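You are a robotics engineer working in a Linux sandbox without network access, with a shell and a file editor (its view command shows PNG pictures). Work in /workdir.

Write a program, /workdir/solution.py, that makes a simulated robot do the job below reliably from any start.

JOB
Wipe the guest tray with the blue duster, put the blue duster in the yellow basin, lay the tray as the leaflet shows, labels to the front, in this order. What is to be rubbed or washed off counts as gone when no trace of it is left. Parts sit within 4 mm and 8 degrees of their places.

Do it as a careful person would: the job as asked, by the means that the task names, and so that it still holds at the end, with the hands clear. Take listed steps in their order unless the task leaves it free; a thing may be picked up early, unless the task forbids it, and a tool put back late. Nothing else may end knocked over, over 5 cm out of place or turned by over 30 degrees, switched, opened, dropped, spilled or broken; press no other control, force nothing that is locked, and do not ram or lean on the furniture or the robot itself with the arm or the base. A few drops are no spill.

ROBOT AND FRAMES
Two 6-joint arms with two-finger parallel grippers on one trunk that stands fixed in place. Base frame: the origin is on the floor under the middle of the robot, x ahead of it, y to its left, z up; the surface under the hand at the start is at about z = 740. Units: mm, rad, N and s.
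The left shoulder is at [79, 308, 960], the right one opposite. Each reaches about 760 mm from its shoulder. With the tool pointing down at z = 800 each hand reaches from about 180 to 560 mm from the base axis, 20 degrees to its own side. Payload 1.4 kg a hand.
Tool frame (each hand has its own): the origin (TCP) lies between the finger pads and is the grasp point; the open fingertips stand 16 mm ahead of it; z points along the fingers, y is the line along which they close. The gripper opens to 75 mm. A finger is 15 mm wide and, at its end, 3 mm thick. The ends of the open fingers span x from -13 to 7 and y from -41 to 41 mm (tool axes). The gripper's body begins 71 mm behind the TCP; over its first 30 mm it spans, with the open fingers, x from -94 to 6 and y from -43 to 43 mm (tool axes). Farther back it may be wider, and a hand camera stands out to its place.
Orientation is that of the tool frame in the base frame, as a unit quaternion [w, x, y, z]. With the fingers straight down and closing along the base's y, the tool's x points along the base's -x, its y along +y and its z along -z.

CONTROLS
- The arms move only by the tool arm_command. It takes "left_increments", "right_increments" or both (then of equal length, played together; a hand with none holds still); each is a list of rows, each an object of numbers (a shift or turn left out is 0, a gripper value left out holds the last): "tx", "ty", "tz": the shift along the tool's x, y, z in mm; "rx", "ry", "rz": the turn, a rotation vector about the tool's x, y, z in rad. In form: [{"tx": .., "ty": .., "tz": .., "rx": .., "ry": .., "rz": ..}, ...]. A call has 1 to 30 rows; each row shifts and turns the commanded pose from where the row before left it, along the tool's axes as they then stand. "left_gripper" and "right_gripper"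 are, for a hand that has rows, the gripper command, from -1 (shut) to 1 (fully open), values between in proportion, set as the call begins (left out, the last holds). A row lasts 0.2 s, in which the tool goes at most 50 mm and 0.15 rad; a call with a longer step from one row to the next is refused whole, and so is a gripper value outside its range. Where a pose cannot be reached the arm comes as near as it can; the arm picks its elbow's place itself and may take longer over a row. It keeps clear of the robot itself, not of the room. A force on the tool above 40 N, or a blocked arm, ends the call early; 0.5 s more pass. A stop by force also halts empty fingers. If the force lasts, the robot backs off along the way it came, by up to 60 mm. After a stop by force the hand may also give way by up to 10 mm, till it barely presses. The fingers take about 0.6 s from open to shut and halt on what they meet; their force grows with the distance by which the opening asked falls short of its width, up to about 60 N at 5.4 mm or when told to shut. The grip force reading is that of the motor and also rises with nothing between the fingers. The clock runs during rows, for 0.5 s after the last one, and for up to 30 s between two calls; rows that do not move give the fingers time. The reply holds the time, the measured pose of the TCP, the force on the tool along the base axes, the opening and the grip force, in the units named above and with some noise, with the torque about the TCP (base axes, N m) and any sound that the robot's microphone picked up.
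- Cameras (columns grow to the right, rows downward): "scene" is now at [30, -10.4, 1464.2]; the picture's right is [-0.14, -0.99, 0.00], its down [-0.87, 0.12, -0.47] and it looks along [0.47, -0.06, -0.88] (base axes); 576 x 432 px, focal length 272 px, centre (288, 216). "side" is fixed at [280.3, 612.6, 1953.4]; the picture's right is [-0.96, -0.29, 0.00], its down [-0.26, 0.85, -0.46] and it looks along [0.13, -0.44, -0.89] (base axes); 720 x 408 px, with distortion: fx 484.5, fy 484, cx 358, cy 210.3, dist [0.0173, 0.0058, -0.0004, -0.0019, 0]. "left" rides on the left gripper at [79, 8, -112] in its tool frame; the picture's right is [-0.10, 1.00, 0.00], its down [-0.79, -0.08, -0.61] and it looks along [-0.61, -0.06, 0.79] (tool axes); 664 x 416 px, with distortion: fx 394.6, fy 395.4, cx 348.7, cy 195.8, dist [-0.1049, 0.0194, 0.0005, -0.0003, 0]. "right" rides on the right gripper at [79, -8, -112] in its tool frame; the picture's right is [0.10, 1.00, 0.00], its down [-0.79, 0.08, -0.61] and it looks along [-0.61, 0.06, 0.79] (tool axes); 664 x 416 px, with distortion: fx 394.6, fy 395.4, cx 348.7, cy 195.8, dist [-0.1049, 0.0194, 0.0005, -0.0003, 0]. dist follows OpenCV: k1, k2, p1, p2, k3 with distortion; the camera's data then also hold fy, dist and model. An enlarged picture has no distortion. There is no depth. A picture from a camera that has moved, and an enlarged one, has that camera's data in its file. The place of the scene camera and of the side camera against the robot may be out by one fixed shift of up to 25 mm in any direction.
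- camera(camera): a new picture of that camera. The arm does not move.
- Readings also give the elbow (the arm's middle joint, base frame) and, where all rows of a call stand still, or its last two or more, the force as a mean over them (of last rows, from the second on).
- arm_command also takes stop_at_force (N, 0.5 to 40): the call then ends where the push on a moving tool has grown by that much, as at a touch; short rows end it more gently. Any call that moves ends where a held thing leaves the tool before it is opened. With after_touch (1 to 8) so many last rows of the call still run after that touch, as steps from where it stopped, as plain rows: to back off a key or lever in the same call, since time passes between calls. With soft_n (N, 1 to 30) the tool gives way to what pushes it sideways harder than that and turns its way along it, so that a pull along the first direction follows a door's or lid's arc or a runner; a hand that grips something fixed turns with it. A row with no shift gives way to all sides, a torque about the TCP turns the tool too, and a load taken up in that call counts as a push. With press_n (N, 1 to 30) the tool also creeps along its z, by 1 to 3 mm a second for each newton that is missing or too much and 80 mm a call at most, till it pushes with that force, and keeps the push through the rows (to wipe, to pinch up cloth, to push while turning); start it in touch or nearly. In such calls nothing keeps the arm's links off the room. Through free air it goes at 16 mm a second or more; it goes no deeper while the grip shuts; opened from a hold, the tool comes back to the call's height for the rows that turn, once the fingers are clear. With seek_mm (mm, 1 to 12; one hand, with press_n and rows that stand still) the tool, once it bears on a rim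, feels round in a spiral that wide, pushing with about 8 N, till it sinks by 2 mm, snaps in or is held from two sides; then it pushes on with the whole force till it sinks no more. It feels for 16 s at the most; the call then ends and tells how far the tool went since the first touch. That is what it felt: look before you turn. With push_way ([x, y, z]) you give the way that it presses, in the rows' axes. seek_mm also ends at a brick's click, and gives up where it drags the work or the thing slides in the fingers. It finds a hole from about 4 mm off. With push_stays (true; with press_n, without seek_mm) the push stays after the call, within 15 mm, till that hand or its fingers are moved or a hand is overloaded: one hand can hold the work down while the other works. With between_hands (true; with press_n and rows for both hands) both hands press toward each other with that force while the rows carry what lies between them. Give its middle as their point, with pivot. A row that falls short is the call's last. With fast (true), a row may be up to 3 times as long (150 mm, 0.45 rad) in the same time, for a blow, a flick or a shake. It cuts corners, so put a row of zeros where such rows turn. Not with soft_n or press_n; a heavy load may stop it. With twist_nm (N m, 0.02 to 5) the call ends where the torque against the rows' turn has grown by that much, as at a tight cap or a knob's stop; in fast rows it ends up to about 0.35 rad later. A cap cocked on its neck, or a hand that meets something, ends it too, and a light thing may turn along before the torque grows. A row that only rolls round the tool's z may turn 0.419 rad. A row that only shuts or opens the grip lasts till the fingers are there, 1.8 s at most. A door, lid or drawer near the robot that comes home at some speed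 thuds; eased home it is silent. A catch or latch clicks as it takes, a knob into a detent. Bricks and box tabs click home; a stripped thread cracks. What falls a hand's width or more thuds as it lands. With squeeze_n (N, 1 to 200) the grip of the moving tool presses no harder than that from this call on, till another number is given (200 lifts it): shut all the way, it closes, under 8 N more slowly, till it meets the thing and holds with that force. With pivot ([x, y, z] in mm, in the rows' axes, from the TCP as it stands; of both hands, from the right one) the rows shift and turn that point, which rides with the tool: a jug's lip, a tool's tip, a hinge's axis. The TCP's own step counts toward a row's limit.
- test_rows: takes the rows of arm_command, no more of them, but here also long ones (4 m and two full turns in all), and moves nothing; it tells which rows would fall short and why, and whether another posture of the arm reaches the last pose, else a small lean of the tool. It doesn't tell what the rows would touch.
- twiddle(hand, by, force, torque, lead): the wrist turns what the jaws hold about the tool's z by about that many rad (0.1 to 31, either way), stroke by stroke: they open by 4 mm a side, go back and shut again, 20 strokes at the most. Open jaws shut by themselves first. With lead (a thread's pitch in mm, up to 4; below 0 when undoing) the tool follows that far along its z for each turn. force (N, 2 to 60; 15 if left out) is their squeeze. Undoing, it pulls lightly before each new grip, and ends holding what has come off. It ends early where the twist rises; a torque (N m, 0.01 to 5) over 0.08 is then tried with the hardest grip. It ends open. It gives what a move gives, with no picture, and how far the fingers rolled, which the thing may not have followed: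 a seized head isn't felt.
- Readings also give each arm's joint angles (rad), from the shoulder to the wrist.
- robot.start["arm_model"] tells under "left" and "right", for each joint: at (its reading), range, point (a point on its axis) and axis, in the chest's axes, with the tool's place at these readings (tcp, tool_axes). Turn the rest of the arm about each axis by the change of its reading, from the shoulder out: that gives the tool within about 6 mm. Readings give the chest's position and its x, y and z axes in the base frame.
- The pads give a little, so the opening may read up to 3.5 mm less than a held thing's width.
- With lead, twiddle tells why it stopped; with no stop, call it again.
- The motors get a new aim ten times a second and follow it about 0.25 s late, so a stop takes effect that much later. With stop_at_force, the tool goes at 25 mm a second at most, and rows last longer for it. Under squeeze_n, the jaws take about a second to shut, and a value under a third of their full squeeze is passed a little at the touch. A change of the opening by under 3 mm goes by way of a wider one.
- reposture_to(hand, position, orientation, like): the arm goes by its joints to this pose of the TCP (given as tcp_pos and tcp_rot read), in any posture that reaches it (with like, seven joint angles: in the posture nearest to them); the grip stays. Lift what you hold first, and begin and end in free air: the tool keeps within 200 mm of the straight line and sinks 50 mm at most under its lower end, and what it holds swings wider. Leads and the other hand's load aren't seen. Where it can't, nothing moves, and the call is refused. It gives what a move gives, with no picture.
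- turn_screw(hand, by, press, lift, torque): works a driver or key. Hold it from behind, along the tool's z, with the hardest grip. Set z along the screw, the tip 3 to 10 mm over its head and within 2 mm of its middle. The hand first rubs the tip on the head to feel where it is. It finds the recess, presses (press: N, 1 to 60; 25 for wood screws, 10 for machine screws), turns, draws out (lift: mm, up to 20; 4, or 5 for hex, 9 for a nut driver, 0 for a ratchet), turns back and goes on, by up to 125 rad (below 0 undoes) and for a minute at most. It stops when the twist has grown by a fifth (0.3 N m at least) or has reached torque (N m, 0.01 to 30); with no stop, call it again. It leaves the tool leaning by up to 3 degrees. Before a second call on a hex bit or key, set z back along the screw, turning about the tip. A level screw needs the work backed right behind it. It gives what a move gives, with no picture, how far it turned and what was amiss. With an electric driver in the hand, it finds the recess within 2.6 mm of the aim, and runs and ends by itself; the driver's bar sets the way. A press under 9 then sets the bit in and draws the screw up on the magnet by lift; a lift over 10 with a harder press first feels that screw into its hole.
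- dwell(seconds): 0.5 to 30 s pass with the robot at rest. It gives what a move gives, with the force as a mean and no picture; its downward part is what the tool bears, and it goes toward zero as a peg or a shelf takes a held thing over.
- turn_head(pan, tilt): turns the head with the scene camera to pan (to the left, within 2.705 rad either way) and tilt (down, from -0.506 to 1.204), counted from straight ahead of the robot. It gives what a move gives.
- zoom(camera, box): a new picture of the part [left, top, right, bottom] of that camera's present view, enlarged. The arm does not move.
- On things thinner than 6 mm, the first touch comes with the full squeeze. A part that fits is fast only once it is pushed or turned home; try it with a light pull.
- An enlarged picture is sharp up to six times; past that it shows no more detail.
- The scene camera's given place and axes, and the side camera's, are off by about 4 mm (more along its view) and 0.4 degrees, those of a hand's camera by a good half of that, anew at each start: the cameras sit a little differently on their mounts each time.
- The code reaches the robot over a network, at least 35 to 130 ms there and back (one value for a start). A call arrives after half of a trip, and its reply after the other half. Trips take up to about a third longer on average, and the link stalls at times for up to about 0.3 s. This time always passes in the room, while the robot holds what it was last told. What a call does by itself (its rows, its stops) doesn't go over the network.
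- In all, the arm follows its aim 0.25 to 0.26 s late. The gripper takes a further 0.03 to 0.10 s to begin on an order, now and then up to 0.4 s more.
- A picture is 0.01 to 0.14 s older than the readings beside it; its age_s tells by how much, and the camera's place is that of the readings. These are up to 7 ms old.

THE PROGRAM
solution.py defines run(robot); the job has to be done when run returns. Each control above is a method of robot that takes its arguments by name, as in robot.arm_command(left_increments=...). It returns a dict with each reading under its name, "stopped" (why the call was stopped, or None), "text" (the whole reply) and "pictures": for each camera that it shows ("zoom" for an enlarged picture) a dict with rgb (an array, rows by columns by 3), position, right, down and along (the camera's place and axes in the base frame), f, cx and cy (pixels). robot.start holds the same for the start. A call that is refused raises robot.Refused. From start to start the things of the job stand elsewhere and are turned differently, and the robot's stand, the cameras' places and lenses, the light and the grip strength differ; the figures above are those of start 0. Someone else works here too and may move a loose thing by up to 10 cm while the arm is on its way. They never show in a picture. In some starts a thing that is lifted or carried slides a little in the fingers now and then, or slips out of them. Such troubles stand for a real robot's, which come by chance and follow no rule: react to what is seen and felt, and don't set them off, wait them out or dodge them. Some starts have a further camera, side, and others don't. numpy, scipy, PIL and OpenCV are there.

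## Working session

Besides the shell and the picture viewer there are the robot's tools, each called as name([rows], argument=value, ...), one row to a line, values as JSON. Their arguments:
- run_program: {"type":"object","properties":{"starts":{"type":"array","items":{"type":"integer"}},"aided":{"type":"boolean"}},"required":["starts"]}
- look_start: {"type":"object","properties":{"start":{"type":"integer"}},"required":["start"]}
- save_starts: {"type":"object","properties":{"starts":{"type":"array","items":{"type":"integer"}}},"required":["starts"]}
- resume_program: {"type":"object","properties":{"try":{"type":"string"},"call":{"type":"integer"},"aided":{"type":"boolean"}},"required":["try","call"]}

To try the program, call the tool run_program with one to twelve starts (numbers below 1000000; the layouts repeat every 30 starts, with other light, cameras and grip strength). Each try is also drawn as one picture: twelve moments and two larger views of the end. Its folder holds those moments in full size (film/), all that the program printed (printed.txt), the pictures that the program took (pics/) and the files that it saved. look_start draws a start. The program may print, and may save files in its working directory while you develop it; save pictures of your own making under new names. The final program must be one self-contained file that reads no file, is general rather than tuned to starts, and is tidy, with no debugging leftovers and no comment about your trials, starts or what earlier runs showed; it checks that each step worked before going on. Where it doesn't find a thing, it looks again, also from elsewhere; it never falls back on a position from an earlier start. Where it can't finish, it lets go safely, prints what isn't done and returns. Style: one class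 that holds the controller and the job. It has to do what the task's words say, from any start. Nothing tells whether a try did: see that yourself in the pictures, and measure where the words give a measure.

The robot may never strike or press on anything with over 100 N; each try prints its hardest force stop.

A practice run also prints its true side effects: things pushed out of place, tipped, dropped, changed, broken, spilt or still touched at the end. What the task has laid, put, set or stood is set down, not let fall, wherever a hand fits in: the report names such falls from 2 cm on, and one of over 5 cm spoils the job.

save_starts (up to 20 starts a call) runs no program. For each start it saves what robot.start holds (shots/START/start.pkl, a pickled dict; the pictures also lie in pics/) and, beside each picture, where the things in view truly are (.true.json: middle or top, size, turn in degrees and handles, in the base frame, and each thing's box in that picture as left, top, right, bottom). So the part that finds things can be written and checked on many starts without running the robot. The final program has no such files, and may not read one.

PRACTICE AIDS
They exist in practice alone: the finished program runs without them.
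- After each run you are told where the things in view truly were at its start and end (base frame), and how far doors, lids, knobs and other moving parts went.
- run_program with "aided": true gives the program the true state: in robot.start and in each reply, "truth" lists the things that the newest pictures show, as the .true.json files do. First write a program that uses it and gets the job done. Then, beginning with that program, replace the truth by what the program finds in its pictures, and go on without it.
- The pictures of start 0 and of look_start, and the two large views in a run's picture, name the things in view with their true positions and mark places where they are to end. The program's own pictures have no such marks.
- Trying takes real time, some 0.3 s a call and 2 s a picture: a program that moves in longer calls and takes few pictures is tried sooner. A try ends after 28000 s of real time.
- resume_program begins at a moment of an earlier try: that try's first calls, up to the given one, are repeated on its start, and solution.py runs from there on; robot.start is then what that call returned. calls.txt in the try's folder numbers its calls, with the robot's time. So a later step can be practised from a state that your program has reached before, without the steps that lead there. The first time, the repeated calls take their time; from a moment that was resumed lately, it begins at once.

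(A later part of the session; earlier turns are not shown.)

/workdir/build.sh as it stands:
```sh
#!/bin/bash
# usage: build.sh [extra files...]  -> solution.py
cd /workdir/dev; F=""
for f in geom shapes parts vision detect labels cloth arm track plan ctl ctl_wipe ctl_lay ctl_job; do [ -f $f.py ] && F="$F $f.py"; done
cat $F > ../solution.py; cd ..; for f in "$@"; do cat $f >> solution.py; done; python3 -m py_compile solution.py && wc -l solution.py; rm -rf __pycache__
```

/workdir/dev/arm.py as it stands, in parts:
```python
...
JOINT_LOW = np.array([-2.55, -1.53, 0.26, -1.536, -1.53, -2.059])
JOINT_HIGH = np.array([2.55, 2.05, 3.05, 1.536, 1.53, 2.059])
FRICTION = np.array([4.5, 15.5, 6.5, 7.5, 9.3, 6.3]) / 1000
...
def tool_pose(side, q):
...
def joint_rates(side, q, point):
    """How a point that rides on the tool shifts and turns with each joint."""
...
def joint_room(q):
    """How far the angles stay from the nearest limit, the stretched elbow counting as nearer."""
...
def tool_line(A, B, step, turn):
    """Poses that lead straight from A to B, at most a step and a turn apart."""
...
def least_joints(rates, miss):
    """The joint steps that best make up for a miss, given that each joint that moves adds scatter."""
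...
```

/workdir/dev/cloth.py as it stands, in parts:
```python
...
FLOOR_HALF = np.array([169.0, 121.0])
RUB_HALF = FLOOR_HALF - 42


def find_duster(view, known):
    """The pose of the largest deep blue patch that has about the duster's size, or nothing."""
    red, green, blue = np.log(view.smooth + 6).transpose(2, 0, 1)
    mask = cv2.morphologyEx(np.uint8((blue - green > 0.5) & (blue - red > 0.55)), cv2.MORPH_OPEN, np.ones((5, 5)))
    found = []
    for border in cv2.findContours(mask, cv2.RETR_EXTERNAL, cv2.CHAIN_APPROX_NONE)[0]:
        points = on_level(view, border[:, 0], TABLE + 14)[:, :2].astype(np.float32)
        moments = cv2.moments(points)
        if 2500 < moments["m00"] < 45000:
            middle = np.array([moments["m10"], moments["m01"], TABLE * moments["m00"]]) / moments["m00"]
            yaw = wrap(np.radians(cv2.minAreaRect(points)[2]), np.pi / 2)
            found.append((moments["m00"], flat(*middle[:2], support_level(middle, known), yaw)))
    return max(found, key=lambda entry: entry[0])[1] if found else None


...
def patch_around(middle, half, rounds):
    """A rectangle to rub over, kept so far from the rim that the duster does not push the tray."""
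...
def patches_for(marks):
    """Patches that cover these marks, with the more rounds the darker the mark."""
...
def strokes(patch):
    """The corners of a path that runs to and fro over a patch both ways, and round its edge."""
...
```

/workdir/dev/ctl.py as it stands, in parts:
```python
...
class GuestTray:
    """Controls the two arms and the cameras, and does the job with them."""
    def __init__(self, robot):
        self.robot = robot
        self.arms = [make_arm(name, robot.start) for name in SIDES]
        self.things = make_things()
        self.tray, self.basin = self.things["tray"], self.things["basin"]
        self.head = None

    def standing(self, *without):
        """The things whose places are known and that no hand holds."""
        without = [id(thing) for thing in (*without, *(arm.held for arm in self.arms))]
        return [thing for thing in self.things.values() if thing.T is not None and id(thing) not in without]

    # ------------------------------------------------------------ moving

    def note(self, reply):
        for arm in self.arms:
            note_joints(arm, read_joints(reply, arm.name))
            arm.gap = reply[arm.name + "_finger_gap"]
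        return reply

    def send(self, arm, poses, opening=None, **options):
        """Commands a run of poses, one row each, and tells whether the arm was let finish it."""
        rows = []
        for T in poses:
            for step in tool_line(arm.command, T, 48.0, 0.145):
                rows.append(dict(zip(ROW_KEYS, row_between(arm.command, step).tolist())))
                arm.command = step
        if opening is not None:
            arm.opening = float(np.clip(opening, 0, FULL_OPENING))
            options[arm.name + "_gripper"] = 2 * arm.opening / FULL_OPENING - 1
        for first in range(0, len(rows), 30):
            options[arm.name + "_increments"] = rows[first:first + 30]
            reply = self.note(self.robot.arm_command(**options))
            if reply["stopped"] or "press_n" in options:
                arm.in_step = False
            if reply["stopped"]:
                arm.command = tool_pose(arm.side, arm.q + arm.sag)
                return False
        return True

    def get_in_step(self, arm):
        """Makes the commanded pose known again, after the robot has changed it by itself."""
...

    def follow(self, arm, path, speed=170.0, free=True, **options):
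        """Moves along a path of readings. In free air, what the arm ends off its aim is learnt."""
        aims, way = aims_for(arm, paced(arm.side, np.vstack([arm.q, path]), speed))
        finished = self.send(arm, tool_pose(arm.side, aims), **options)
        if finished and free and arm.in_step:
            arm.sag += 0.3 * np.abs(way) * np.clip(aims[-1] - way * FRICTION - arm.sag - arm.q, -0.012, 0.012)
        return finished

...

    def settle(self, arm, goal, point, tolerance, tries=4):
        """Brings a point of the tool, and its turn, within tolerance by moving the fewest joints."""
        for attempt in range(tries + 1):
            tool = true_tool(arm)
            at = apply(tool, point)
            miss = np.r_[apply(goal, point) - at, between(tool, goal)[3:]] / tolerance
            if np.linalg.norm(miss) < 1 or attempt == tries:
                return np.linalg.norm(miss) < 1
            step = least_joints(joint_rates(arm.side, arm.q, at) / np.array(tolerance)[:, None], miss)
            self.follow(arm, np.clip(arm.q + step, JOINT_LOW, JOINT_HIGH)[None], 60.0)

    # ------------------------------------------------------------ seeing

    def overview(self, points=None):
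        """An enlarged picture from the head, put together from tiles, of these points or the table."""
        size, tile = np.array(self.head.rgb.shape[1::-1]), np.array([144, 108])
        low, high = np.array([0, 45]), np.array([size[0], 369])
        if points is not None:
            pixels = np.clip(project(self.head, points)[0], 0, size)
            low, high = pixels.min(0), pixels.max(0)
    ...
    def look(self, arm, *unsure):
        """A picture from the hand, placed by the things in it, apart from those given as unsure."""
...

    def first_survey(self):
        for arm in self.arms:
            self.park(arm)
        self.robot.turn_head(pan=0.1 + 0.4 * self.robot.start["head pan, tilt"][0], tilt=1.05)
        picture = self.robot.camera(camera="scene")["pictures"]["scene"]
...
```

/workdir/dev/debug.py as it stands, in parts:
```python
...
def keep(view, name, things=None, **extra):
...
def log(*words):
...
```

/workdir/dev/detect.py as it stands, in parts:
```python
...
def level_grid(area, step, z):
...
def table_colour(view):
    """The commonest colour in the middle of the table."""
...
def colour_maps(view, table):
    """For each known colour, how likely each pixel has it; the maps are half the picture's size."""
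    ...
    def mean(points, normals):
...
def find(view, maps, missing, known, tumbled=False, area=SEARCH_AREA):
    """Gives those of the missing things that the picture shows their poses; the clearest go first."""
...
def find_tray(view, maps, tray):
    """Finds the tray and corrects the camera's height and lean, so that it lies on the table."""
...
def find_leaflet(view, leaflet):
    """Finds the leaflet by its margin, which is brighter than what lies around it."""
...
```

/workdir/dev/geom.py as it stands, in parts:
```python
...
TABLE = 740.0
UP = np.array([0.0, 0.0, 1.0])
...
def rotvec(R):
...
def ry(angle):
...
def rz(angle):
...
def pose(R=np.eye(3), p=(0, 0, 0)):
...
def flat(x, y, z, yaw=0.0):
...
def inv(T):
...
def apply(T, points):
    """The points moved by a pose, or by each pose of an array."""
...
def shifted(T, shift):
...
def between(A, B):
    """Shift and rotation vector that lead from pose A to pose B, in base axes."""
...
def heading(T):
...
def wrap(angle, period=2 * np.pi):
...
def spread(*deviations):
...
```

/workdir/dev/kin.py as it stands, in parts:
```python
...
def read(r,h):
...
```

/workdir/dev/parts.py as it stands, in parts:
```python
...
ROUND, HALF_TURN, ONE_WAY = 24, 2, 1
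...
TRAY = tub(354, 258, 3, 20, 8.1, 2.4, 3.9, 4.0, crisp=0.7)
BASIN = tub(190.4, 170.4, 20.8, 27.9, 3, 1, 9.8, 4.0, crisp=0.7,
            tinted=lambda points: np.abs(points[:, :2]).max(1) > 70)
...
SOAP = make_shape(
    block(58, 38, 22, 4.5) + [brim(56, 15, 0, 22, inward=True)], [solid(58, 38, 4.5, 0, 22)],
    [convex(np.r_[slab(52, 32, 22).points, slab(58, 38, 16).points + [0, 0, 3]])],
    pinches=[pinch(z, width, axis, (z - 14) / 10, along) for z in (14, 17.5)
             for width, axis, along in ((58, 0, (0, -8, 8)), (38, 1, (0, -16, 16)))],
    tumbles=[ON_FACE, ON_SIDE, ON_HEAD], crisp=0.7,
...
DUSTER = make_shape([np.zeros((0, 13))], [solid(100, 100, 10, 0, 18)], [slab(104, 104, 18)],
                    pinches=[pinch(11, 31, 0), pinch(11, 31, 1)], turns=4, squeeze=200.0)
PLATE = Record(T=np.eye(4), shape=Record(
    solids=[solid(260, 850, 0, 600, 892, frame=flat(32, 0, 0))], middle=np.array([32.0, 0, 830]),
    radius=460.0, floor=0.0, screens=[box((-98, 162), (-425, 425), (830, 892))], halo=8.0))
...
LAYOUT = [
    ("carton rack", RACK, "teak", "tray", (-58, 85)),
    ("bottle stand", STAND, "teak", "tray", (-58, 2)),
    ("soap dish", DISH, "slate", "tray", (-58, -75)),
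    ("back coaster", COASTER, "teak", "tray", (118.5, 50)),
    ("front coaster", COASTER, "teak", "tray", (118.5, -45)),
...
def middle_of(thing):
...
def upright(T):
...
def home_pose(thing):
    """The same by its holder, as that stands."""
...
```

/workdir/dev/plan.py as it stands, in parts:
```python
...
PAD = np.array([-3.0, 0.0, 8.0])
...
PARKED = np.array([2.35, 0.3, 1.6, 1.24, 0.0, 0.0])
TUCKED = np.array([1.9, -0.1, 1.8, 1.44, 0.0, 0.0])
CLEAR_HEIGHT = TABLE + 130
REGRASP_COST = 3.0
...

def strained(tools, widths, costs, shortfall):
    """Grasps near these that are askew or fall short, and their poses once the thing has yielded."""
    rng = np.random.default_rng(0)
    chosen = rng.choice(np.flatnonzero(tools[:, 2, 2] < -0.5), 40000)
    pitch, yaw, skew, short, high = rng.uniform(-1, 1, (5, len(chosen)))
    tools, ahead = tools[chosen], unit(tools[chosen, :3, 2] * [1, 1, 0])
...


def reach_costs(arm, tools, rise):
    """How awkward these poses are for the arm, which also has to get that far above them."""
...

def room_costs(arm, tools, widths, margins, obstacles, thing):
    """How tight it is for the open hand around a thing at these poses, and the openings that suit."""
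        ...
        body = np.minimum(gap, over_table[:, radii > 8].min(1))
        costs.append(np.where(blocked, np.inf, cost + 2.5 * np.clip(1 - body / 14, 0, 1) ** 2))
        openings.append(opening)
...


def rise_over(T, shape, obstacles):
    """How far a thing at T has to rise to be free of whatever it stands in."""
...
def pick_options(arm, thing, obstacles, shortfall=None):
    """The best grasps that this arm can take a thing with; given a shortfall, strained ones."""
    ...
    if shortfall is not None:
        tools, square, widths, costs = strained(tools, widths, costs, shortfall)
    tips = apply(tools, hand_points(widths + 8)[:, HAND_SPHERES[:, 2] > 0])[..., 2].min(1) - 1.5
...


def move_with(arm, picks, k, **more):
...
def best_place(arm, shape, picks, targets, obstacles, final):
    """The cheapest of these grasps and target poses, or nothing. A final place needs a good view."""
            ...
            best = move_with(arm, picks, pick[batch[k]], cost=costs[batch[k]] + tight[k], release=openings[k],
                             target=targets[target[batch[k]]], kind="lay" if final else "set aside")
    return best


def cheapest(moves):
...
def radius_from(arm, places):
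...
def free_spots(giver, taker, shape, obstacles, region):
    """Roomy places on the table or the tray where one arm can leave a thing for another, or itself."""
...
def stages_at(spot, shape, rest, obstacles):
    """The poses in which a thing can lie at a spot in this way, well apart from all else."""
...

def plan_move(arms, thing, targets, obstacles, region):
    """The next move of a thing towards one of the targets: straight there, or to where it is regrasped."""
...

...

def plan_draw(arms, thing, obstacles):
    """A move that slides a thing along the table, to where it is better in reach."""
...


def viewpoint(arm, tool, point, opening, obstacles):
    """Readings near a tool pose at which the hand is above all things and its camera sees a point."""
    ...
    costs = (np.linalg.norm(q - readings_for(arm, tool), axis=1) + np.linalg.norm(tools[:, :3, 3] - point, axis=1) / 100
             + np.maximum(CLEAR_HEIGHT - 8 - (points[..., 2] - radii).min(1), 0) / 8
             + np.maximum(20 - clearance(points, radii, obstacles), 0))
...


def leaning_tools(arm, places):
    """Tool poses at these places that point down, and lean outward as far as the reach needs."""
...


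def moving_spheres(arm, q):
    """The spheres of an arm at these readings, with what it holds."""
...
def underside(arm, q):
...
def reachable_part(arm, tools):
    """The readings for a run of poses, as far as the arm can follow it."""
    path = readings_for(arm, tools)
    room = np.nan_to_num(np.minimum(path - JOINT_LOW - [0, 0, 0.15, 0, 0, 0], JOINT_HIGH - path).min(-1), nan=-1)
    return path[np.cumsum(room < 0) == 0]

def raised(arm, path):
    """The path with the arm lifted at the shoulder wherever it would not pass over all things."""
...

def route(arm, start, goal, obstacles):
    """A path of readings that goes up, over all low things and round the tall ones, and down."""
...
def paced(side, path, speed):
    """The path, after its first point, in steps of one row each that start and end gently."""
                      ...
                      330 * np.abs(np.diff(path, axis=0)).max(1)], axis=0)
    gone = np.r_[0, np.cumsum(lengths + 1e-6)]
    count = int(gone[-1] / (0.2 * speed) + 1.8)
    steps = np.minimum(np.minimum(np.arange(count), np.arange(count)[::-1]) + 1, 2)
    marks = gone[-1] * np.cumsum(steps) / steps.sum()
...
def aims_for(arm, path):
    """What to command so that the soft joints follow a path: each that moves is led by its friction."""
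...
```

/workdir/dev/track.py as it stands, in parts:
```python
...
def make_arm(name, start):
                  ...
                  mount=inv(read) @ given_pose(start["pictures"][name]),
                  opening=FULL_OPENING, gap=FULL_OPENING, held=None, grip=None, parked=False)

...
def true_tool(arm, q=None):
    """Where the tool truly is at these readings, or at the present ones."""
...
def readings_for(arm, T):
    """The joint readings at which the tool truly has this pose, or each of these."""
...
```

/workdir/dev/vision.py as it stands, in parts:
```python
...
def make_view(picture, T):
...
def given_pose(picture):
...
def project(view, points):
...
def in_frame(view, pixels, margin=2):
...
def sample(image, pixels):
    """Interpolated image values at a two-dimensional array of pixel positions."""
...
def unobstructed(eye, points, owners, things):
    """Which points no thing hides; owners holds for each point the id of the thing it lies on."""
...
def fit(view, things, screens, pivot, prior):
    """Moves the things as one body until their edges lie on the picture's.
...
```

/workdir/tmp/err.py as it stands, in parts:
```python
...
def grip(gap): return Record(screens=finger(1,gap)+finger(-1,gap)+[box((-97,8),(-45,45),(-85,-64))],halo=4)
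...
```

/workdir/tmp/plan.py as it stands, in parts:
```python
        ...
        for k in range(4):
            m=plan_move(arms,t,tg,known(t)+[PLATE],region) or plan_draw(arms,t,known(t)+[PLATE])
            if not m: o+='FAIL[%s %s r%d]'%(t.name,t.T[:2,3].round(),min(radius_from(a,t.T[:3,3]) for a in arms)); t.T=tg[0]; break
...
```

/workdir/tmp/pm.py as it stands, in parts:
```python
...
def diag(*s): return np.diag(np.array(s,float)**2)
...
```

```bash
cd /workdir; python3 - <<'E'
s=open('/workdir/dev/plan.py').read()
s=s.replace('''def strained(tools, widths, costs, shortfall):''','''def strained(arm, tools, widths, costs, shortfall):''')
s=s.replace('''    chosen = rng.choice(np.flatnonzero(tools[:, 2, 2] < -0.5), 40000)
''','''    nearer = shifted(tools, 0.16 * ([60, 300 * arm.side, 0] - tools[:, :3, 3]) * [1, 1, 0])
    promise = (tools[:, 2, 2] < -0.5) * (joint_room(readings_for(arm, nearer)) > 0) + 1e-3
    chosen = rng.choice(len(tools), 40000, p=promise / promise.sum())
''')
s=s.replace("= strained(tools, widths, costs, shortfall)","= strained(arm, tools, widths, costs, shortfall)")
a=s.index('def plan_move'); b=s.index('def plan_draw')
s=s[:a]+'''def plan_lay(options, shape, targets, obstacles):
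    return cheapest(best_place(arm, shape, picks, targets, obstacles, True) for arm, picks in options)


def plan_aside(arms, giver, picks, thing, targets, obstacles, region, rival=np.inf):
    """A move that sets a thing down where it can be taken anew and laid, if that beats the rival."""
    taker = min(arms, key=lambda arm: radius_from(arm, targets[0, :3, 3]))
    rests = thing.shape.rests if thing.T[2, 2] < -0.5 else thing.shape.rests[:1]
    best, budget = None, 14
    for spot in free_spots(giver, taker, thing.shape, obstacles, region):
        for stages in (stages_at(spot, thing.shape, rest, obstacles) for rest in rests):
            for _ in range(4):
                move = len(stages) and budget and best_place(giver, thing.shape, picks, stages, obstacles, False)
                if not move or move.cost + REGRASP_COST + 1 > rival:
                    break
                staged = Record(shape=thing.shape, T=move.target)
                onward = plan_lay([(arm, pick_options(arm, staged, obstacles)) for arm in arms],
                                  thing.shape, targets, obstacles)
                move.cost += REGRASP_COST + (onward.cost if onward else 50)
                if move.cost < rival:
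                    best, rival = move, move.cost
                stages, budget = stages[np.linalg.norm(stages - move.target, axis=(1, 2)) > 0.6], budget - 1
    return best


def plan_move(arms, thing, targets, obstacles, region):
    """The next move of a standing thing towards one of the targets, or nothing."""
    for shortfall in (None, 0.0):
        options = [(arm, pick_options(arm, thing, obstacles, shortfall)) for arm in arms]
        giver, picks = min(options, key=lambda option: option[1].costs.min(initial=np.inf))
        if len(picks.costs):
            direct = plan_lay(options, thing.shape, targets, obstacles) if shortfall is None else None
            rival = direct.cost if direct else np.inf
            if rival < picks.costs.min() + REGRASP_COST + 1:
                return direct
            return plan_aside(arms, giver, picks, thing, targets, obstacles, region, rival) or direct
    return plan_draw(arms, thing, obstacles)


'''+s[b:]
a=s.index('def leaning_tools'); b=s.index('def moving_spheres')
s=s[:a]+'''def plan_rub(arm, places, obstacles):
    """The cheapest turn of the tool in which the shut hand can pass over all these places."""
    swing = np.arctan2(places[:, 1].mean() - 300 * arm.side, places[:, 0].mean() - 60)
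    best = Record(cost=np.inf)
    for tilt in np.arange(-0.3, 0.95, 0.15):
        for spin in np.arange(-1.6, 1.7, 0.4):
            tools = pose(rz(swing) @ ry(np.pi - tilt) @ rz(spin), places)
            cost = reach_costs(arm, tools, 30.0).max() + 0.1 * abs(spin)
            if cost < best.cost:
                cost += room_costs(arm, tools, np.full(len(tools), 10.0), ((0, 0),), obstacles, [], 28.0)[0].max()
                best = min(best, Record(cost=cost, R=tools[0, :3, :3]), key=lambda option: option.cost)
    return best


'''+s[b:]
s=s.replace("def room_costs(arm, tools, widths, margins, obstacles, thing):","def room_costs(arm, tools, widths, margins, obstacles, thing, ample=14.0):")
s=s.replace("1 - body / 14, 0, 1)","1 - body / ample, 0, 1)")
a=s.index('def raised'); b=s.index('def route')
s=s[:a]+'''def raised(arm, path, level=CLEAR_HEIGHT):
    """The path with the arm lifted at the shoulder wherever the hand or its load is below the level."""
    path = path.copy()
    for _ in range(3):
        lever = radius_from(arm, true_tool(arm, path)[:, :3, 3])
        path[:, 1] -= np.maximum(level - underside(arm, path), 0) / np.maximum(lever, 200)
    return path


def ascent(arm, q, level=CLEAR_HEIGHT):
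    """A path from these readings as straight up as can be, until hand and load are above the level."""
    tool = true_tool(arm, q)
    height = max(level - underside(arm, q), 0)
    path = np.vstack([q, reachable_part(arm, tool_line(tool, shifted(tool, height * UP), 10.0, 0.1))])
    return np.vstack([path, raised(arm, path[-1:], level)])


'''+s[b:]
s=s.replace("CLEAR_HEIGHT = TABLE + 130","CLEAR_HEIGHT = TABLE + 125").replace("CLEAR_HEIGHT - 8 - (points","CLEAR_HEIGHT - (points")
s=s.replace("path - JOINT_LOW - [0, 0, 0.15, 0, 0, 0]","path - JOINT_LOW - [0, 0, 0.1, 0, 0, 0]")
s=s.replace('''    gone = np.r_[0, np.cumsum(lengths + 1e-6)]
    count = int(gone[-1] / (0.2 * speed) + 1.8)
''','''    gone = np.r_[0, np.cumsum(lengths + 1e-6)]
    count = int(gone[-1] / (0.2 * speed) + 1.8)
''')
open('/workdir/dev/plan.py','w').write(s)
s=open('/workdir/tmp/plan.py').read()
s=s.replace(" or plan_draw(arms,t,known(t)+[PLATE])","")
open('/workdir/tmp/plan.py','w').write(s)

s=open('/workdir/dev/ctl.py').read()
s=s.replace('''        self.tray, self.basin = self.things["tray"], self.things["basin"]
        self.head = None
''','''        self.tray, self.basin, self.duster = (self.things[name] for name in ("tray", "basin", "duster"))
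        self.parts = [self.things[row[0]] for row in LAYOUT]
        self.head = self.region = None
''')
s=s.replace('''    # ------------------------------------------------------------ moving
''','''    def obstacles(self, *without):
        return self.standing(*without) + [PLATE]

    # ------------------------------------------------------------ moving
''')
s=s.replace('''            if reply["stopped"] or "press_n" in options:
                arm.in_step = False
            if reply["stopped"]:
                arm.command = tool_pose(arm.side, arm.q + arm.sag)
                return False
        return True
''','''            if reply["stopped"] or "out of reach" in reply["text"]:
                break
        else:
            if np.linalg.norm(arm.command[:3, 3] - tool_pose(arm.side, arm.q)[:3, 3]) < 35:
                return True
        arm.command, arm.in_step = tool_pose(arm.side, arm.q + arm.sag), False
        return False
''')
a=s.index('    def follow'); b=s.index('    def settle')
s=s[:a]+'''    def follow(self, arm, legs, speed=180.0, free=True, **options):
        """Moves along paths of readings, one after another. In free air, the arm's sag is learnt."""
        steps = [arm.q[None]]
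        for leg in legs:
            if len(leg) and np.abs(leg - steps[-1][-1]).max() > 0.0015:
                steps.append(paced(arm.side, np.vstack([steps[-1][-1], leg]), speed))
        aims, way = aims_for(arm, np.vstack(steps[1:] or steps))
        finished = self.send(arm, tool_pose(arm.side, aims), **options)
        if finished and free and arm.in_step:
            arm.sag += 0.25 * np.abs(way) * np.clip(aims[-1] - way * FRICTION - arm.sag - arm.q, -0.012, 0.012)
        return finished

    def line(self, arm, T, speed=90.0, **options):
        """Moves the tool straight towards a pose, as far as the arm reaches."""
        return self.follow(arm, [reachable_part(arm, tool_line(true_tool(arm), T, 8.0, 0.05))], speed, **options)

    def rise(self, arm, level=CLEAR_HEIGHT):
        """Lifts the hand and its load straight up, above a level."""
        if underside(arm, arm.q) < level - 3:
            self.follow(arm, [ascent(arm, arm.q, level)], 110.0, free=False)
        if not arm.in_step:
            self.get_in_step(arm)

    def travel(self, arm, goal, **options):
        """Takes the arm, over all things, to these readings; the other arm makes way first."""
        for other in self.arms:
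            if other is not arm:
                self.park(other)
        if not arm.in_step:
            self.rise(arm)
        out = self.parking_way(arm)[::-1] if arm.parked else arm.q[None]
        arm.parked = False
        up, over, down = route(arm, out[-1], goal, self.obstacles())
        legs = [np.vstack([out, up]), over, down]
        return self.follow(arm, [np.vstack(legs[:2]), down] if len(out) > 1 else legs, **options)

    @staticmethod
    def parking_way(arm):
        """Out of the head's view, with the arm drawn in while it passes the side."""
        return np.array([TUCKED - [0.6, 0, 0, 0, 0, 0], TUCKED, PARKED]) * [arm.side, 1, 1, 1, 1, 1]

    def park(self, arm):
        for _ in range(3):
            if not arm.parked:
                if not arm.in_step:
                    self.rise(arm)
                way = self.parking_way(arm)
                up, over, down = route(arm, arm.q, way[0], self.obstacles())
                arm.parked = self.follow(arm, [up, np.vstack([over, down, way])], 210.0)

'''+s[b:]
a=s.index('    def settle'); b=s.index('    # ------------------------------------------------------------ seeing')
s=s[:a]+'''    def settle(self, arm, goal, point, weights, tries=4):
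        """Moves the fewest joints till the weighted miss, at a point of the tool, is below one."""
        for attempt in range(tries):
            tool = true_tool(arm)
            at = apply(tool, point)
            miss = weights @ np.r_[apply(goal, point) - at, between(tool, goal)[3:]]
            if np.linalg.norm(miss) < 1:
                return attempt
            step = least_joints(weights @ joint_rates(arm.side, arm.q, at), miss)
            if not self.follow(arm, [np.clip(arm.q + step, JOINT_LOW, JOINT_HIGH)[None]], 60.0):
                break
        return tries

    def set_fingers(self, arm, opening, **options):
        self.send(arm, [arm.command] * 2, opening, **options)

'''+s[b:]
s=s[:s.index('    def first_survey')]
s+='''    def calibrate(self, arm):
        """Looks at the tray with the wrist turned in several ways, to learn the arm's errors."""
        places = apply(self.tray.T, [[x, y, 0] for x in (-130, 0, 130) for y in (-80, 0, 80)])
        place = min(places, key=lambda place: abs(radius_from(arm, place) - 340) - place[0] / 4)
        for tilt, spin in ((0.0, 1.2), (0.45, 0.0), (0.0, -1.2)):
            swing = np.arctan2(place[1] - 300 * arm.side, place[0] - 60)
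            tool = pose(rz(swing) @ ry(np.pi - tilt) @ rz(spin), place)
            self.travel(arm, viewpoint(arm, tool, place, arm.gap, self.obstacles()))
            self.look(arm)
        arm.calibrated = True

    def sight(self, arm, thing, shift=3.0):
        """Looks at a standing thing from the hand, corrects its pose, and tells whether it is there."""
        view = self.look(arm, thing)
        if thing is self.duster:
            return duster_share(view, thing) > 0.6
        result = fit_level(view, thing, view.screens, shift, shift / 40)
        if result.count > 20 and result.support > 0.55 * thing.shape.crisp:
            thing.T = result.motion @ thing.T
            read_label(view, thing, view.screens)
            return True
        return False

    def first_survey(self):
        """Turns the head to the table, corrects its camera by the tray, and finds everything."""
        for arm in self.arms:
            self.park(arm)
        self.robot.turn_head(pan=0.1 + 0.4 * self.robot.start["head pan, tilt"][0], tilt=1.05)
        picture = self.robot.camera(camera="scene")["pictures"]["scene"]
        self.head = make_view(picture, given_pose(picture))
        view = self.overview()
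        find_tray(view, colour_maps(view, table_colour(view)), self.tray)
        self.head.T = view.T
        find_leaflet(view, self.things["leaflet"])
        self.survey(view)
        corners = np.vstack([apply(thing.T, thing.shape.skin[:, :3])[:, :2] for thing in self.standing()])
        self.region = ConvexHull(corners).equations

    def survey(self, view=None):
        """Checks from the head that everything is where it is thought to be, and finds what is not."""
        if view is None:
            for arm in self.arms:
                self.park(arm)
            view = self.overview()
        for thing in self.standing(self.duster, self.things["leaflet"]):
            result = fit_level(view, thing, self.obstacles(), 2.0, 0.03)
            if result.count > 25 and result.support < 0.55 * thing.shape.crisp:
                thing.T = None
            elif np.linalg.norm(result.step[:3]) > 3.5 or thing is self.tray:
                thing.T = result.motion @ thing.T
        maps = colour_maps(view, table_colour(view))
        if self.tray.T is None:
            find_tray(view, maps, self.tray)
        for group, tumbled in (([self.basin], False), (self.parts, False), (self.parts, True)):
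            missing = [thing for thing in group if thing.T is None]
            if missing:
                find(view, maps, missing, self.standing(self.duster), tumbled)
        self.duster.T = find_duster(view, self.standing())
        for thing in self.standing():
            read_label(view, thing, self.obstacles())
        return view
'''
open('/workdir/dev/ctl.py','w').write(s)
s=open('/workdir/dev/track.py').read()
s=s.replace("held=None, grip=None, parked=False)","held=None, grip=None, parked=False, calibrated=False)")
open('/workdir/dev/track.py','w').write(s)
s=open('/workdir/dev/cloth.py').read()
s=s.replace('''def find_duster(view, known):
    """The pose of the largest deep blue patch that has about the duster's size, or nothing."""
    red, green, blue = np.log(view.smooth + 6).transpose(2, 0, 1)
    mask = cv2.morphologyEx(np.uint8((blue - green > 0.5) & (blue - red > 0.55)), cv2.MORPH_OPEN, np.ones((5, 5)))
''','''def deep_blue(colours):
    red, green, blue = np.moveaxis(np.log(colours + 6), -1, 0)
    return (blue - green > 0.5) & (blue - red > 0.55)


def duster_share(view, duster):
    """How much of what the picture shows of the duster's supposed middle is deep blue."""
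    points = apply(duster.T, level_grid(((-30, 31), (-30, 31)), 6, 12).reshape(-1, 3))
    pixels = project(view, points)[0]
    shown = in_frame(view, pixels) & unobstructed(view.T[:3, 3], points, np.full(len(points), id(duster)), view.screens)
    return (deep_blue(sample(view.smooth, pixels[None])[0]) & shown).sum() / max(shown.sum(), 1)


def find_duster(view, known):
    """The pose of the largest deep blue patch that has about the duster's size, or nothing."""
    mask = cv2.morphologyEx(np.uint8(deep_blue(view.smooth)), cv2.MORPH_OPEN, np.ones((5, 5)))
''')
open('/workdir/dev/cloth.py','w').write(s)
E
cat > dev/labels.py <<'E'


def read_label(view, thing, screens):
    pass


def label_turns(thing):
    return np.arange(thing.shape.turns) * 2 * np.pi / thing.shape.turns
E
cat > dev/ctl_wipe.py <<'E'

    # ------------------------------------------------------------ wiping

    def move_duster(self, arm, targets):
        """Lays the duster, which the arm holds, down at one of these poses."""
        move = best_place(arm, DUSTER, self.in_hand(arm), targets, self.obstacles(), False)
        if move:
            move.release = 55.0
            self.put(move)

    def fetch_duster(self, arm):
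        """Gets the duster into this hand, by way of the tray if only the other arm reaches it."""
        other = self.arms[arm is self.arms[0]]
        for _ in range(8):
            if arm.held:
                return True
            if other.held:
                spots = apply(self.tray.T, level_grid(((-90, 91), (-45, 46)), 15, TRAY.floor).reshape(-1, 3))
                spot = spots[np.maximum(radius_from(arm, spots), radius_from(other, spots)).argmin()]
                self.move_duster(other, flat(*spot, heading(self.tray.T) + np.arange(24) * np.pi / 12))
                self.duster.T = None
                continue
            if self.duster.T is None:
                self.survey()
            for hand in (arm, other) if self.duster.T is not None else ():
                picks = pick_options(hand, self.duster, self.obstacles(self.duster))
                if picks.costs.min(initial=np.inf) < (3 if hand is arm else np.inf):
                    spins = np.abs(readings_for(hand, picks.tools)[:, 5])
                    self.take(self.duster, move_with(hand, picks, np.argmin(picks.costs + 0.2 * spins)))
                    break
        return False

    def rub(self, arm, patch, R):
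        """Rubs over a patch of the tray with the duster, and tells whether that went through."""
        def tools(corners, press):
            return pose(R, apply(self.tray.T, np.c_[corners, np.full(len(corners), RUB_LEVEL - press)]))

        corners = strokes(patch)
        if not self.travel(arm, readings_for(arm, tools(corners, -28)[0])):
            return self.still_holds(arm) and False
        view = self.look(arm, self.tray)
        result = fit_level(view, self.tray, view.screens, 4.0, 0.02)
        if result.support > 0.6 * TRAY.crisp and np.linalg.norm(result.step[:3]) > 4:
            self.tray.T = result.motion @ self.tray.T
        poses = np.vstack([tools(corners[:1], -28), tools(corners, RUB_PRESS)])
        legs = [reachable_part(arm, tool_line(a, b, 10.0, 0.1)) for a, b in zip(poses, poses[1:])]
        finished = self.follow(arm, legs, 120.0, free=False)
        return self.still_holds(arm) and finished

    def rub_all(self, patches):
        """Shares the patches out between the arms; the one nearer to the basin begins."""
        for patch in patches:
            corners = np.array([[x, y, RUB_LEVEL] for x in np.linspace(patch.low[0], patch.high[0], 4)
                                for y in np.linspace(patch.low[1], patch.high[1], 4)])
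            patch.plans = [plan_rub(arm, apply(self.tray.T, corners), self.obstacles(self.duster)) for arm in self.arms]
        first = int(np.argmin([radius_from(arm, self.basin.T[:3, 3]) for arm in self.arms]))
        for patch in patches:
            patch.hand = first if patch.plans[first].cost < patch.plans[1 - first].cost + 0.7 else 1 - first
        for patch in sorted(patches, key=lambda patch: patch.hand != first):
            arm, plan = self.arms[patch.hand], patch.plans[patch.hand]
            for _ in range(3 if np.isfinite(plan.cost) else 0):
                if self.fetch_duster(arm) and self.rub(arm, patch, plan.R):
                    break

    def duster_in_basin(self):
        if self.duster.T is None or any(arm.held for arm in self.arms):
            return False
        return (np.abs(apply(inv(self.basin.T), self.duster.T[:3, 3])[:2]) < 25).all()

    def stow_duster(self):
        """Puts the duster in the basin, and returns the head's picture that shows it there."""
        arm = min(self.arms, key=lambda arm: radius_from(arm, self.basin.T[:3, 3]))
        for _ in range(4):
            if self.fetch_duster(arm):
                self.move_duster(arm, self.basin.T @ flat(0, 0, BASIN.floor, np.arange(4) * np.pi / 2))
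            if not arm.held:
                view = self.survey()
                if self.duster_in_basin():
                    return view
        return None

    def marks(self):
        view = self.overview(apply(self.tray.T, TRAY.skin[:, :3]))
        return find_marks(view, self.tray, self.obstacles())

    def wipe(self):
        """Wipes the whole floor of the tray, then whatever still shows, and puts the duster away."""
        marks = self.marks()
        patches = [patch_around(np.array([x, y]), np.array([48.0, 46.0]), 1)
                   for x, y in ((90, -40), (90, 40), (0, 40), (0, -40), (-90, -40), (-90, 40))]
        patches += patches_for(marks[marks[:, 2] > 0.25])
        for _ in range(5):
            self.rub_all(patches)
            if self.stow_duster() is None:
                return False
            patches = patches_for(self.marks())
            if not patches:
                return True
        return False
E
cat > dev/ctl_lay.py <<'E'

    # ------------------------------------------------------------ taking and putting

    def in_hand(self, arm):
        """The grasp that the arm has, in the form of grasps to choose from."""
        return Record(tools=true_tool(arm)[None], grips=arm.grip[None], widths=np.array([arm.gap]),
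                      openings=np.array([arm.gap]), costs=np.zeros(1))

    def still_holds(self, arm):
        """Whether the fingers still rest on the thing; if not, its place is no longer known."""
        if arm.held and arm.gap < 0.6 * arm.width:
            arm.held.T, arm.held = None, None
        return arm.held is not None

    def approach(self, thing, move):
        """Brings the open hand over a thing, looking twice; false if that is not as it was planned for."""
        arm, planned, turns = move.arm, thing.T, label_turns(thing)
        if not arm.calibrated:
            self.calibrate(arm)
        top = apply(thing.T, thing.shape.skin[:, :3])[:, 2].max()
        for near in (False, True):
            tool = thing.T @ inv(planned) @ move.tool
            if near:
                q = readings_for(arm, tool)
                level = underside(arm, q) + top + 22 - tool[2, 3]
                arrived = joint_room(q) > -0.02 and self.travel(arm, ascent(arm, q, level)[-1], opening=move.opening)
            else:
                arrived = self.travel(arm, viewpoint(arm, tool, middle_of(thing), arm.gap, self.obstacles()))
            if not arrived:
                return None
            if not self.sight(arm, thing):
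                thing.T = None
                return None
            if (np.linalg.norm(thing.T[:3, 3] - planned[:3, 3]) > 6
                    or abs(wrap(label_turns(thing)[0] - turns[0])) > 0.3):
                return None
        return thing.T @ inv(planned)

    def take(self, thing, move):
        """Closes the hand on a thing, and tells whether it has it."""
        arm, correction = move.arm, self.approach(thing, move)
        if correction is None:
            return False
        tool = correction @ move.tool
        if thing is self.duster:
            self.line(arm, shifted(tool, -4 * UP), 60.0, free=False)
        elif self.line(arm, tool, 70.0):
            self.settle(arm, tool, PAD, np.diag(1 / np.array([2.2, 2.2, 2.2, 0.05, 0.05, 0.05])), 3)
        else:
            self.rise(arm)
            return False
        self.set_fingers(arm, 0.0, squeeze_n=thing.shape.squeeze)
        width = 10.0 if thing is self.duster else move.width
        if not 0.6 * width - 1 < arm.gap < width + 8:
            self.set_fingers(arm, move.opening)
            self.rise(arm)
            thing.T = None
            return False
        miss = inv(true_tool(arm)) @ tool
        arm.held, arm.width = thing, arm.gap
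        arm.grip = arm.first_grip = pose(ry(rotvec(miss[:3, :3])[1]), miss[:3, 3] * [1, 0, 1]) @ move.grip
        return True

    def fit_grip(self, arm, view):
        """Finds in the hand's picture how the thing sits between the fingers."""
        tool, results = true_tool(arm), []
        axes = np.kron(np.eye(2), tool[:3, :3])
        for prior in (spread(1.2, 1.2, 1.0, 0.012, 0.02, 0.02), spread(6, 1.5, 7, 0.02, 0.16, 0.03)):
            trial = Record(shape=arm.held.shape, T=tool @ arm.first_grip)
            results.append(fit(view, [trial], view.screens[:-1], apply(tool, PAD), axes @ prior @ axes.T))
        slid = results[1].support > max(results[0].support + 0.1, 0.6 * arm.held.shape.crisp)
        arm.grip = inv(tool) @ results[int(slid)].motion @ tool @ arm.first_grip
        if slid:
            arm.first_grip = arm.grip
        arm.held.T = tool @ arm.grip
        read_label(view, arm.held, view.screens[:-1])
        return results

    def inspect(self, arm, holder):
        """Looks at the held thing and at what it is to go into; false if the latter is not there."""
        if arm.held is self.duster:
            return True
        loose = holder is not None and holder is not self.tray
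        view = self.look(arm, *[holder] * loose)
        self.fit_grip(arm, view)
        if loose:
            result = fit_level(view, holder, view.screens, 1.5, 0.02)
            if result.count > 20 and result.support < 0.45 * holder.shape.crisp:
                return False
            holder.T = result.motion @ holder.T
        return True

    def enter(self, arm, target, holder, depth):
        """Lowers the held thing just past the rim of its place, and tells whether it went in.

        The last bit is done by the shoulder alone, whose arc can be aimed much more surely.
        """
        shape = arm.held.shape
        for _ in range(6):
            if not self.inspect(arm, holder):
                return None
            mouth = readings_for(arm, shifted(target(), depth * UP) @ inv(arm.grip))
            if not joint_room(mouth) > -0.03:
                return None
            arc = joint_rates(arm.side, mouth, target()[:3, 3] + depth * UP)[:3, 1]
            sink = np.array([0, -1 / arc[2], 0, 0, 0, 0])
            weights = np.diag(1 / np.array([0.45 * shape.play, 0.45 * shape.play, 2.0, 0.03, 0.03, 0.02]))
            weights[:2, 2] = -weights[0, 0] * arc[:2] / arc[2]
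            if self.settle(arm, true_tool(arm, mouth - 5.5 * sink), arm.grip[:3, 3], weights) == 0:
                break
        above = apply(true_tool(arm), arm.grip[:3, 3])[2] - target()[2, 3] - depth
        self.follow(arm, [(arm.q + (above + 4.5) * sink)[None]], 30.0, free=False)
        self.line(arm, shifted(target(), max(depth - 11, 0) * UP) @ inv(arm.grip), 40.0, free=False)
        return apply(true_tool(arm), arm.grip[:3, 3])[2] < target()[2, 3] + depth - 5

    def put(self, move):
        """Carries the held thing to the move's target and sets it down; false if it is still held."""
        arm, thing = move.arm, move.arm.held
        holder = thing.holder if move.kind == "lay" else None
        offset = inv(home_pose(thing)) @ move.target if holder else None

        def target():
            return home_pose(thing) @ offset if holder else move.target

        def tool_at(height):
            return shifted(target(), height * UP) @ inv(arm.grip)

        depth = rise_over(target(), thing.shape, [holder]) if holder and holder is not self.tray else 0.0
        q = readings_for(arm, tool_at(0))
        arrived = self.travel(arm, ascent(arm, q, underside(arm, q) + depth + 22)[-1])
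        if not self.still_holds(arm) or not arrived:
            return False
        for _ in range(5 if depth > 6 else 0):
            entered = self.enter(arm, target, holder, depth)
            if entered:
                break
            self.line(arm, shifted(true_tool(arm), 12 * UP), free=False)
            if entered is None or not self.still_holds(arm):
                return False
        else:
            if depth > 6 or not self.inspect(arm, holder):
                return False
            if holder:
                self.line(arm, tool_at(6))
                self.settle(arm, tool_at(6), arm.grip[:3, 3], np.diag(1 / np.array([1.0, 1.0, 2.5, 0.03, 0.03, 0.015])))
                self.inspect(arm, holder)
                self.settle(arm, tool_at(6), arm.grip[:3, 3], np.diag(1 / np.array([1.0, 1.0, 2.5, 0.03, 0.03, 0.015])))
        self.line(arm, tool_at(-1.5 if thing is not self.duster else 3), 45.0, free=False)
        self.let_go(arm, target(), move.release)
        return True

    def let_go(self, arm, T, opening):
        """Opens the hand, lifts it off the thing that now stands at T, and looks whether it does."""
        thing = arm.held
        self.set_fingers(arm, opening)
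        arm.held, thing.T = None, T
        top = apply(T, thing.shape.skin[:, :3])[:, 2].max()
        self.rise(arm, underside(arm, arm.q) + top + 28 - true_tool(arm)[2, 3])
        if not self.sight(arm, thing, 2.0):
            thing.T = None

    def draw(self, thing, move):
        """Slides a thing that the hand has closed on along the table."""
        arm, start = move.arm, true_tool(move.arm)
        way = move.target[:3, 3] - thing.T[:3, 3]
        self.line(arm, shifted(start, 0.15 * way + 2 * UP), 30.0, free=False)
        self.line(arm, shifted(start, way + UP), 50.0, free=False)
        self.let_go(arm, move.target, move.release)

    # ------------------------------------------------------------ laying the tray

    def targets(self, thing):
        """The poses in which a thing sits as the leaflet shows; soap may be let go a little above."""
        poses = home_pose(thing) @ pose(rz(label_turns(thing)))
        return np.vstack([shifted(poses, z * UP) for z in ((0, 3, 6) if thing.shape is SOAP else (0,))])

    def in_place(self, thing, slack=1.0):
        if thing.T is None or thing.holder.T is None or not upright(thing.T):
            return False
        miss = inv(home_pose(thing)) @ thing.T
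        turn = np.abs(wrap(label_turns(thing) - heading(miss))).min()
        return (np.linalg.norm(miss[:2, 3]) < 2.6 * slack and abs(miss[2, 3]) < 7
                and (turn < 0.085 * slack or len(label_turns(thing)) == ROUND))

    def deliver(self, arm, move):
        """Lays what the arm holds in its place, or else sets it down where it can be taken anew."""
        thing = arm.held
        for attempt in range(5):
            if not self.still_holds(arm):
                return
            picks, targets, obstacles = self.in_hand(arm), self.targets(thing), self.obstacles()
            direct = plan_lay([(arm, picks)], thing.shape, targets, obstacles) if attempt < 2 else None
            if move.kind != "lay" or not direct:
                aside = attempt == 0 and move.kind == "set aside" and best_place(
                    arm, thing.shape, picks, move.target[None], obstacles, False)
                direct = aside or plan_aside(self.arms, arm, picks, thing, targets, obstacles, self.region)
            if direct and self.put(direct):
                return

    def lay(self, thing):
        """One step towards having a thing in its place."""
        thing.tries += 1
        if thing.T is None or thing.holder.T is None:
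            self.survey()
            return
        move = plan_move(self.arms, thing, self.targets(thing), self.obstacles(thing), self.region)
        if move and self.take(thing, move):
            if move.kind == "draw":
                self.draw(thing, move)
            else:
                self.deliver(move.arm, move)

    def lay_tray(self):
        for _ in range(3):
            for thing in self.parts:
                while thing.tries < 7 and not self.in_place(thing):
                    self.lay(thing)
            self.survey()
            if all(self.in_place(thing, 1.3) or thing.tries >= 7 for thing in self.parts):
                break
E
sed -i 's/^RUB_HALF = FLOOR_HALF - 42/RUB_HALF = FLOOR_HALF - 42\nRUB_LEVEL, RUB_PRESS = 27.5, 11.0/' dev/cloth.py
cat >> dev/debug.py <<'E'


def _fmt(v):
    if isinstance(v, Record):
        if hasattr(v, "kind"):
            return f"<{v.kind} {v.arm.name} cost {v.cost:.1f} w{v.width:.0f} op{v.opening:.0f}/{v.release:.0f} tilt{np.degrees(np.arccos(np.clip(-v.tool[2, 2], -1, 1))):.0f} to {v.target[:3, 3].round()}>"
        if hasattr(v, "support"):
            return f"<sup {v.support:.2f} n{v.count} {v.step[:3]} {(v.step[3:] * 1000).round()}>"
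        return getattr(v, "name", "<>")
    if isinstance(v, list):
        return "[" + " ".join(_fmt(x) for x in v) + "]"
    if isinstance(v, float):
        return f"{v:.1f}"
    return "" if callable(v) or isinstance(v, np.ndarray) else str(v)


def _wrap(name, before=True):
    old = getattr(GuestTray, name)

    def new(self, *a, **k):
        if before:
            log(f"{name}(", *[_fmt(x) for x in a], ")")
        r = old(self, *a, **k)
        if r is not None:
            log(f" {name} ->", _fmt(r))
        return r
    setattr(GuestTray, name, new)


for _n in ("take", "put", "rub", "lay", "draw", "calibrate", "survey"):
    _wrap(_n)
for _n in ("enter", "fit_grip", "settle", "sight"):
    _wrap(_n, False)
_look, _overview, _fit_level = GuestTray.look, GuestTray.overview, fit_level


def _new_look(self, arm, *unsure):
    view = _look(self, arm, *unsure)
    f = keep(view, arm.name + "_" + (arm.held.name if arm.held else unsure[0].name if unsure else ""), self.things, tool=true_tool(arm), gap=arm.gap,
             held=arm.held and arm.held.name, grip=arm.grip)
    low = [f"{t.name}:{s:.2f}" for t, s in zip(self.standing(*unsure), view.agreement.shares) if s < 0.5 * t.shape.crisp]
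    log("  look", f, _fmt(view.agreement), *low)
    return view


def _new_overview(self, points=None):
    view = _overview(self, points)
    log("  overview", keep(view, "scene", self.things))
    return view


def fit_level(view, thing, screens, shift, turn):
    r = _fit_level(view, thing, screens, shift, turn)
    if hasattr(thing, "name") and (view.f < 600 or r.support < 0.7 * thing.shape.crisp or np.linalg.norm(r.step[:3]) > 2):
        log("   fit", thing.name, _fmt(r))
    return r


GuestTray.look, GuestTray.overview = _new_look, _new_overview
_find_marks = find_marks


def find_marks(*a):
    m = _find_marks(*a)
    print("marks", len(m), m[np.argsort(-m[:, 2])][:6] * [1, 1, 100] if len(m) < 40 else np.percentile(m[:, 2] * 100, [0, 10, 50, 90, 100]).round())
    return m
E
cat > tmp/e9.py <<'E'
def run(robot):
    g=GuestTray(robot); g.first_survey()
    print('missing',[t.name for t in g.things.values() if t.T is None])
    print('wiped',g.wipe(),g.robot.clock)
    for t in g.parts[:5]:
        while t.tries<4 and not g.in_place(t): g.lay(t)
        print(t.name,t.tries,g.robot.clock,None if t.T is None else (inv(home_pose(t))@t.T)[:3,3])
    g.survey()
E
tmp/both.sh plan.py 2 17;  ./build.sh dev/debug.py tmp/e9.py
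```

```text
2 6s r55/9
17 9s 
2149 solution.py
```

run_program(starts=[9,1])

```text
start 9: the program ran to its end; ended at 510 s after 230 calls; force stops 0; side effects: gt coaster1 is still touched; picture: runs/018_start9/film.png
truly, at the start (base frame, mm): blue duster middle [297.0, -347.0, 750.0]; guest tray middle [327.0, -4.0, 750.0], turned -88.0 degrees; basin top [297.0, -347.0, 744.0], turned -87.0 degrees; teak bottle stand middle [243.0, 292.0, 752.0], turned -86.0 degrees; shampoo miniature middle [289.0, 560.0, 787.0], turned 168.0 degrees; conditioner miniature middle [456.0, 463.0, 787.0], turned 14.0 degrees; shower gel miniature middle [316.0, 369.0, 787.0], turned 179.0 degrees; body lotion miniature middle [384.0, 246.0, 787.0], turned -171.0 degrees; teak carton rack middle [457.0, 297.0, 755.0], turned 90.0 degrees; dental kit carton middle [654.0, 407.0, 790.0], turned 52.0 degrees; vanity kit carton middle [538.0, 386.0, 777.0], turned 74.0 degrees; shower cap carton middle [371.0, 427.0, 777.0], turned -174.0 degrees; grey soap dish middle [655.0, 307.0, 749.0], turned -138.0 degrees; wrapped guest soap middle [540.0, 222.0, 751.0], turned 129.0 degrees; teak coaster middle [558.0, 23.0, 748.0], turned 104.0 degrees; tooth glass middle [555.0, -125.0, 783.0], turned 73.0 degrees
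truly, at the end (base frame, mm): blue duster middle [301.0, -348.0, 751.0]; guest tray middle [327.0, -4.0, 750.0], turned -88.0 degrees; basin top [297.0, -347.0, 744.0], turned -87.0 degrees; teak bottle stand middle [329.0, 55.0, 756.0], turned -89.0 degrees; shampoo miniature middle [289.0, 560.0, 787.0], turned 168.0 degrees; conditioner miniature middle [456.0, 463.0, 787.0], turned 14.0 degrees; shower gel miniature middle [316.0, 369.0, 787.0], turned 179.0 degrees; body lotion miniature middle [384.0, 246.0, 787.0], turned -171.0 degrees; teak carton rack middle [413.0, 55.0, 759.0], turned -89.0 degrees; dental kit carton middle [654.0, 407.0, 790.0], turned 52.0 degrees; vanity kit carton middle [538.0, 386.0, 777.0], turned 74.0 degrees; shower cap carton middle [371.0, 427.0, 777.0], turned -174.0 degrees; grey soap dish middle [251.0, 54.0, 753.0], turned 91.0 degrees; wrapped guest soap middle [540.0, 222.0, 751.0], turned 129.0 degrees; teak coaster middle [288.0, -126.0, 752.0], turned -89.0 degrees; tooth glass middle [555.0, -125.0, 783.0], turned 73.0 degrees
missing []
marks 72 [ 8.  9. 11. 14. 51.]
marks 0 []
wiped True 319.3
carton rack 1 362.8 [ 0.8  1.6 -0. ]
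bottle stand 1 385.7 [-1.   0.5 -0. ]
soap dish 1 416.0 [-0.8  0.4 -0. ]
back coaster 4 459.1 None
front coaster 1 500.1 [2.2 1.4 0. ]

start 1: the program ran to its end; ended at 581 s after 308 calls; force stops 0; side effects: none; picture: runs/018_start1/film.png
truly, at the start (base frame, mm): blue duster middle [346.0, -211.0, 750.0]; guest tray middle [386.0, 133.0, 750.0], turned -88.0 degrees; basin top [346.0, -211.0, 744.0], turned -85.0 degrees; teak bottle stand middle [299.0, 577.0, 752.0], turned 85.0 degrees; shampoo miniature middle [693.0, 410.0, 787.0], turned 79.0 degrees; conditioner miniature middle [394.0, 352.0, 787.0], turned 74.0 degrees; shower gel miniature middle [301.0, 411.0, 787.0], turned -9.0 degrees; body lotion miniature middle [412.0, 628.0, 787.0], turned -126.0 degrees; teak carton rack middle [518.0, 478.0, 755.0], turned -87.0 degrees; dental kit carton middle [618.0, 264.0, 790.0], turned -164.0 degrees; vanity kit carton middle [453.0, 510.0, 777.0], turned 146.0 degrees; shower cap carton middle [244.0, 420.0, 777.0], turned 85.0 degrees; grey soap dish middle [614.0, 523.0, 749.0], turned -38.0 degrees; wrapped guest soap middle [515.0, 626.0, 751.0], turned -126.0 degrees; teak coaster middle [529.0, -129.0, 748.0], turned 25.0 degrees; tooth glass middle [442.0, -365.0, 783.0], turned -84.0 degrees
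truly, at the end (base frame, mm): blue duster middle [343.0, -209.0, 753.0]; guest tray middle [386.0, 133.0, 750.0], turned -88.0 degrees; basin top [346.0, -211.0, 744.0], turned -85.0 degrees; teak bottle stand middle [388.0, 193.0, 756.0], turned -88.0 degrees; shampoo miniature middle [693.0, 410.0, 787.0], turned 79.0 degrees; conditioner miniature middle [394.0, 352.0, 787.0], turned 74.0 degrees; shower gel miniature middle [301.0, 411.0, 787.0], turned -9.0 degrees; body lotion miniature middle [412.0, 628.0, 787.0], turned -126.0 degrees; teak carton rack middle [470.0, 195.0, 759.0], turned -87.0 degrees; dental kit carton middle [618.0, 264.0, 790.0], turned -164.0 degrees; vanity kit carton middle [453.0, 510.0, 777.0], turned 146.0 degrees; shower cap carton middle [244.0, 420.0, 777.0], turned 85.0 degrees; grey soap dish middle [307.0, 191.0, 753.0], turned 92.0 degrees; wrapped guest soap middle [515.0, 626.0, 751.0], turned -126.0 degrees; teak coaster middle [606.0, -166.0, 748.0], turned 114.0 degrees; tooth glass middle [442.0, -365.0, 783.0], turned -84.0 degrees
missing []
marks 72 [ 8. 11. 13. 17. 60.]
marks 0 []
wiped True 390.9
carton rack 1 416.0 [ 0.2  1.3 -0. ]
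bottle stand 1 444.0 [-1.1  1.9 -0. ]
soap dish 2 490.8 [-2.  -1.2 -0. ]
back coaster 4 527.2 None
front coaster 4 578.6 [189.3 253.5  -4. ]
```

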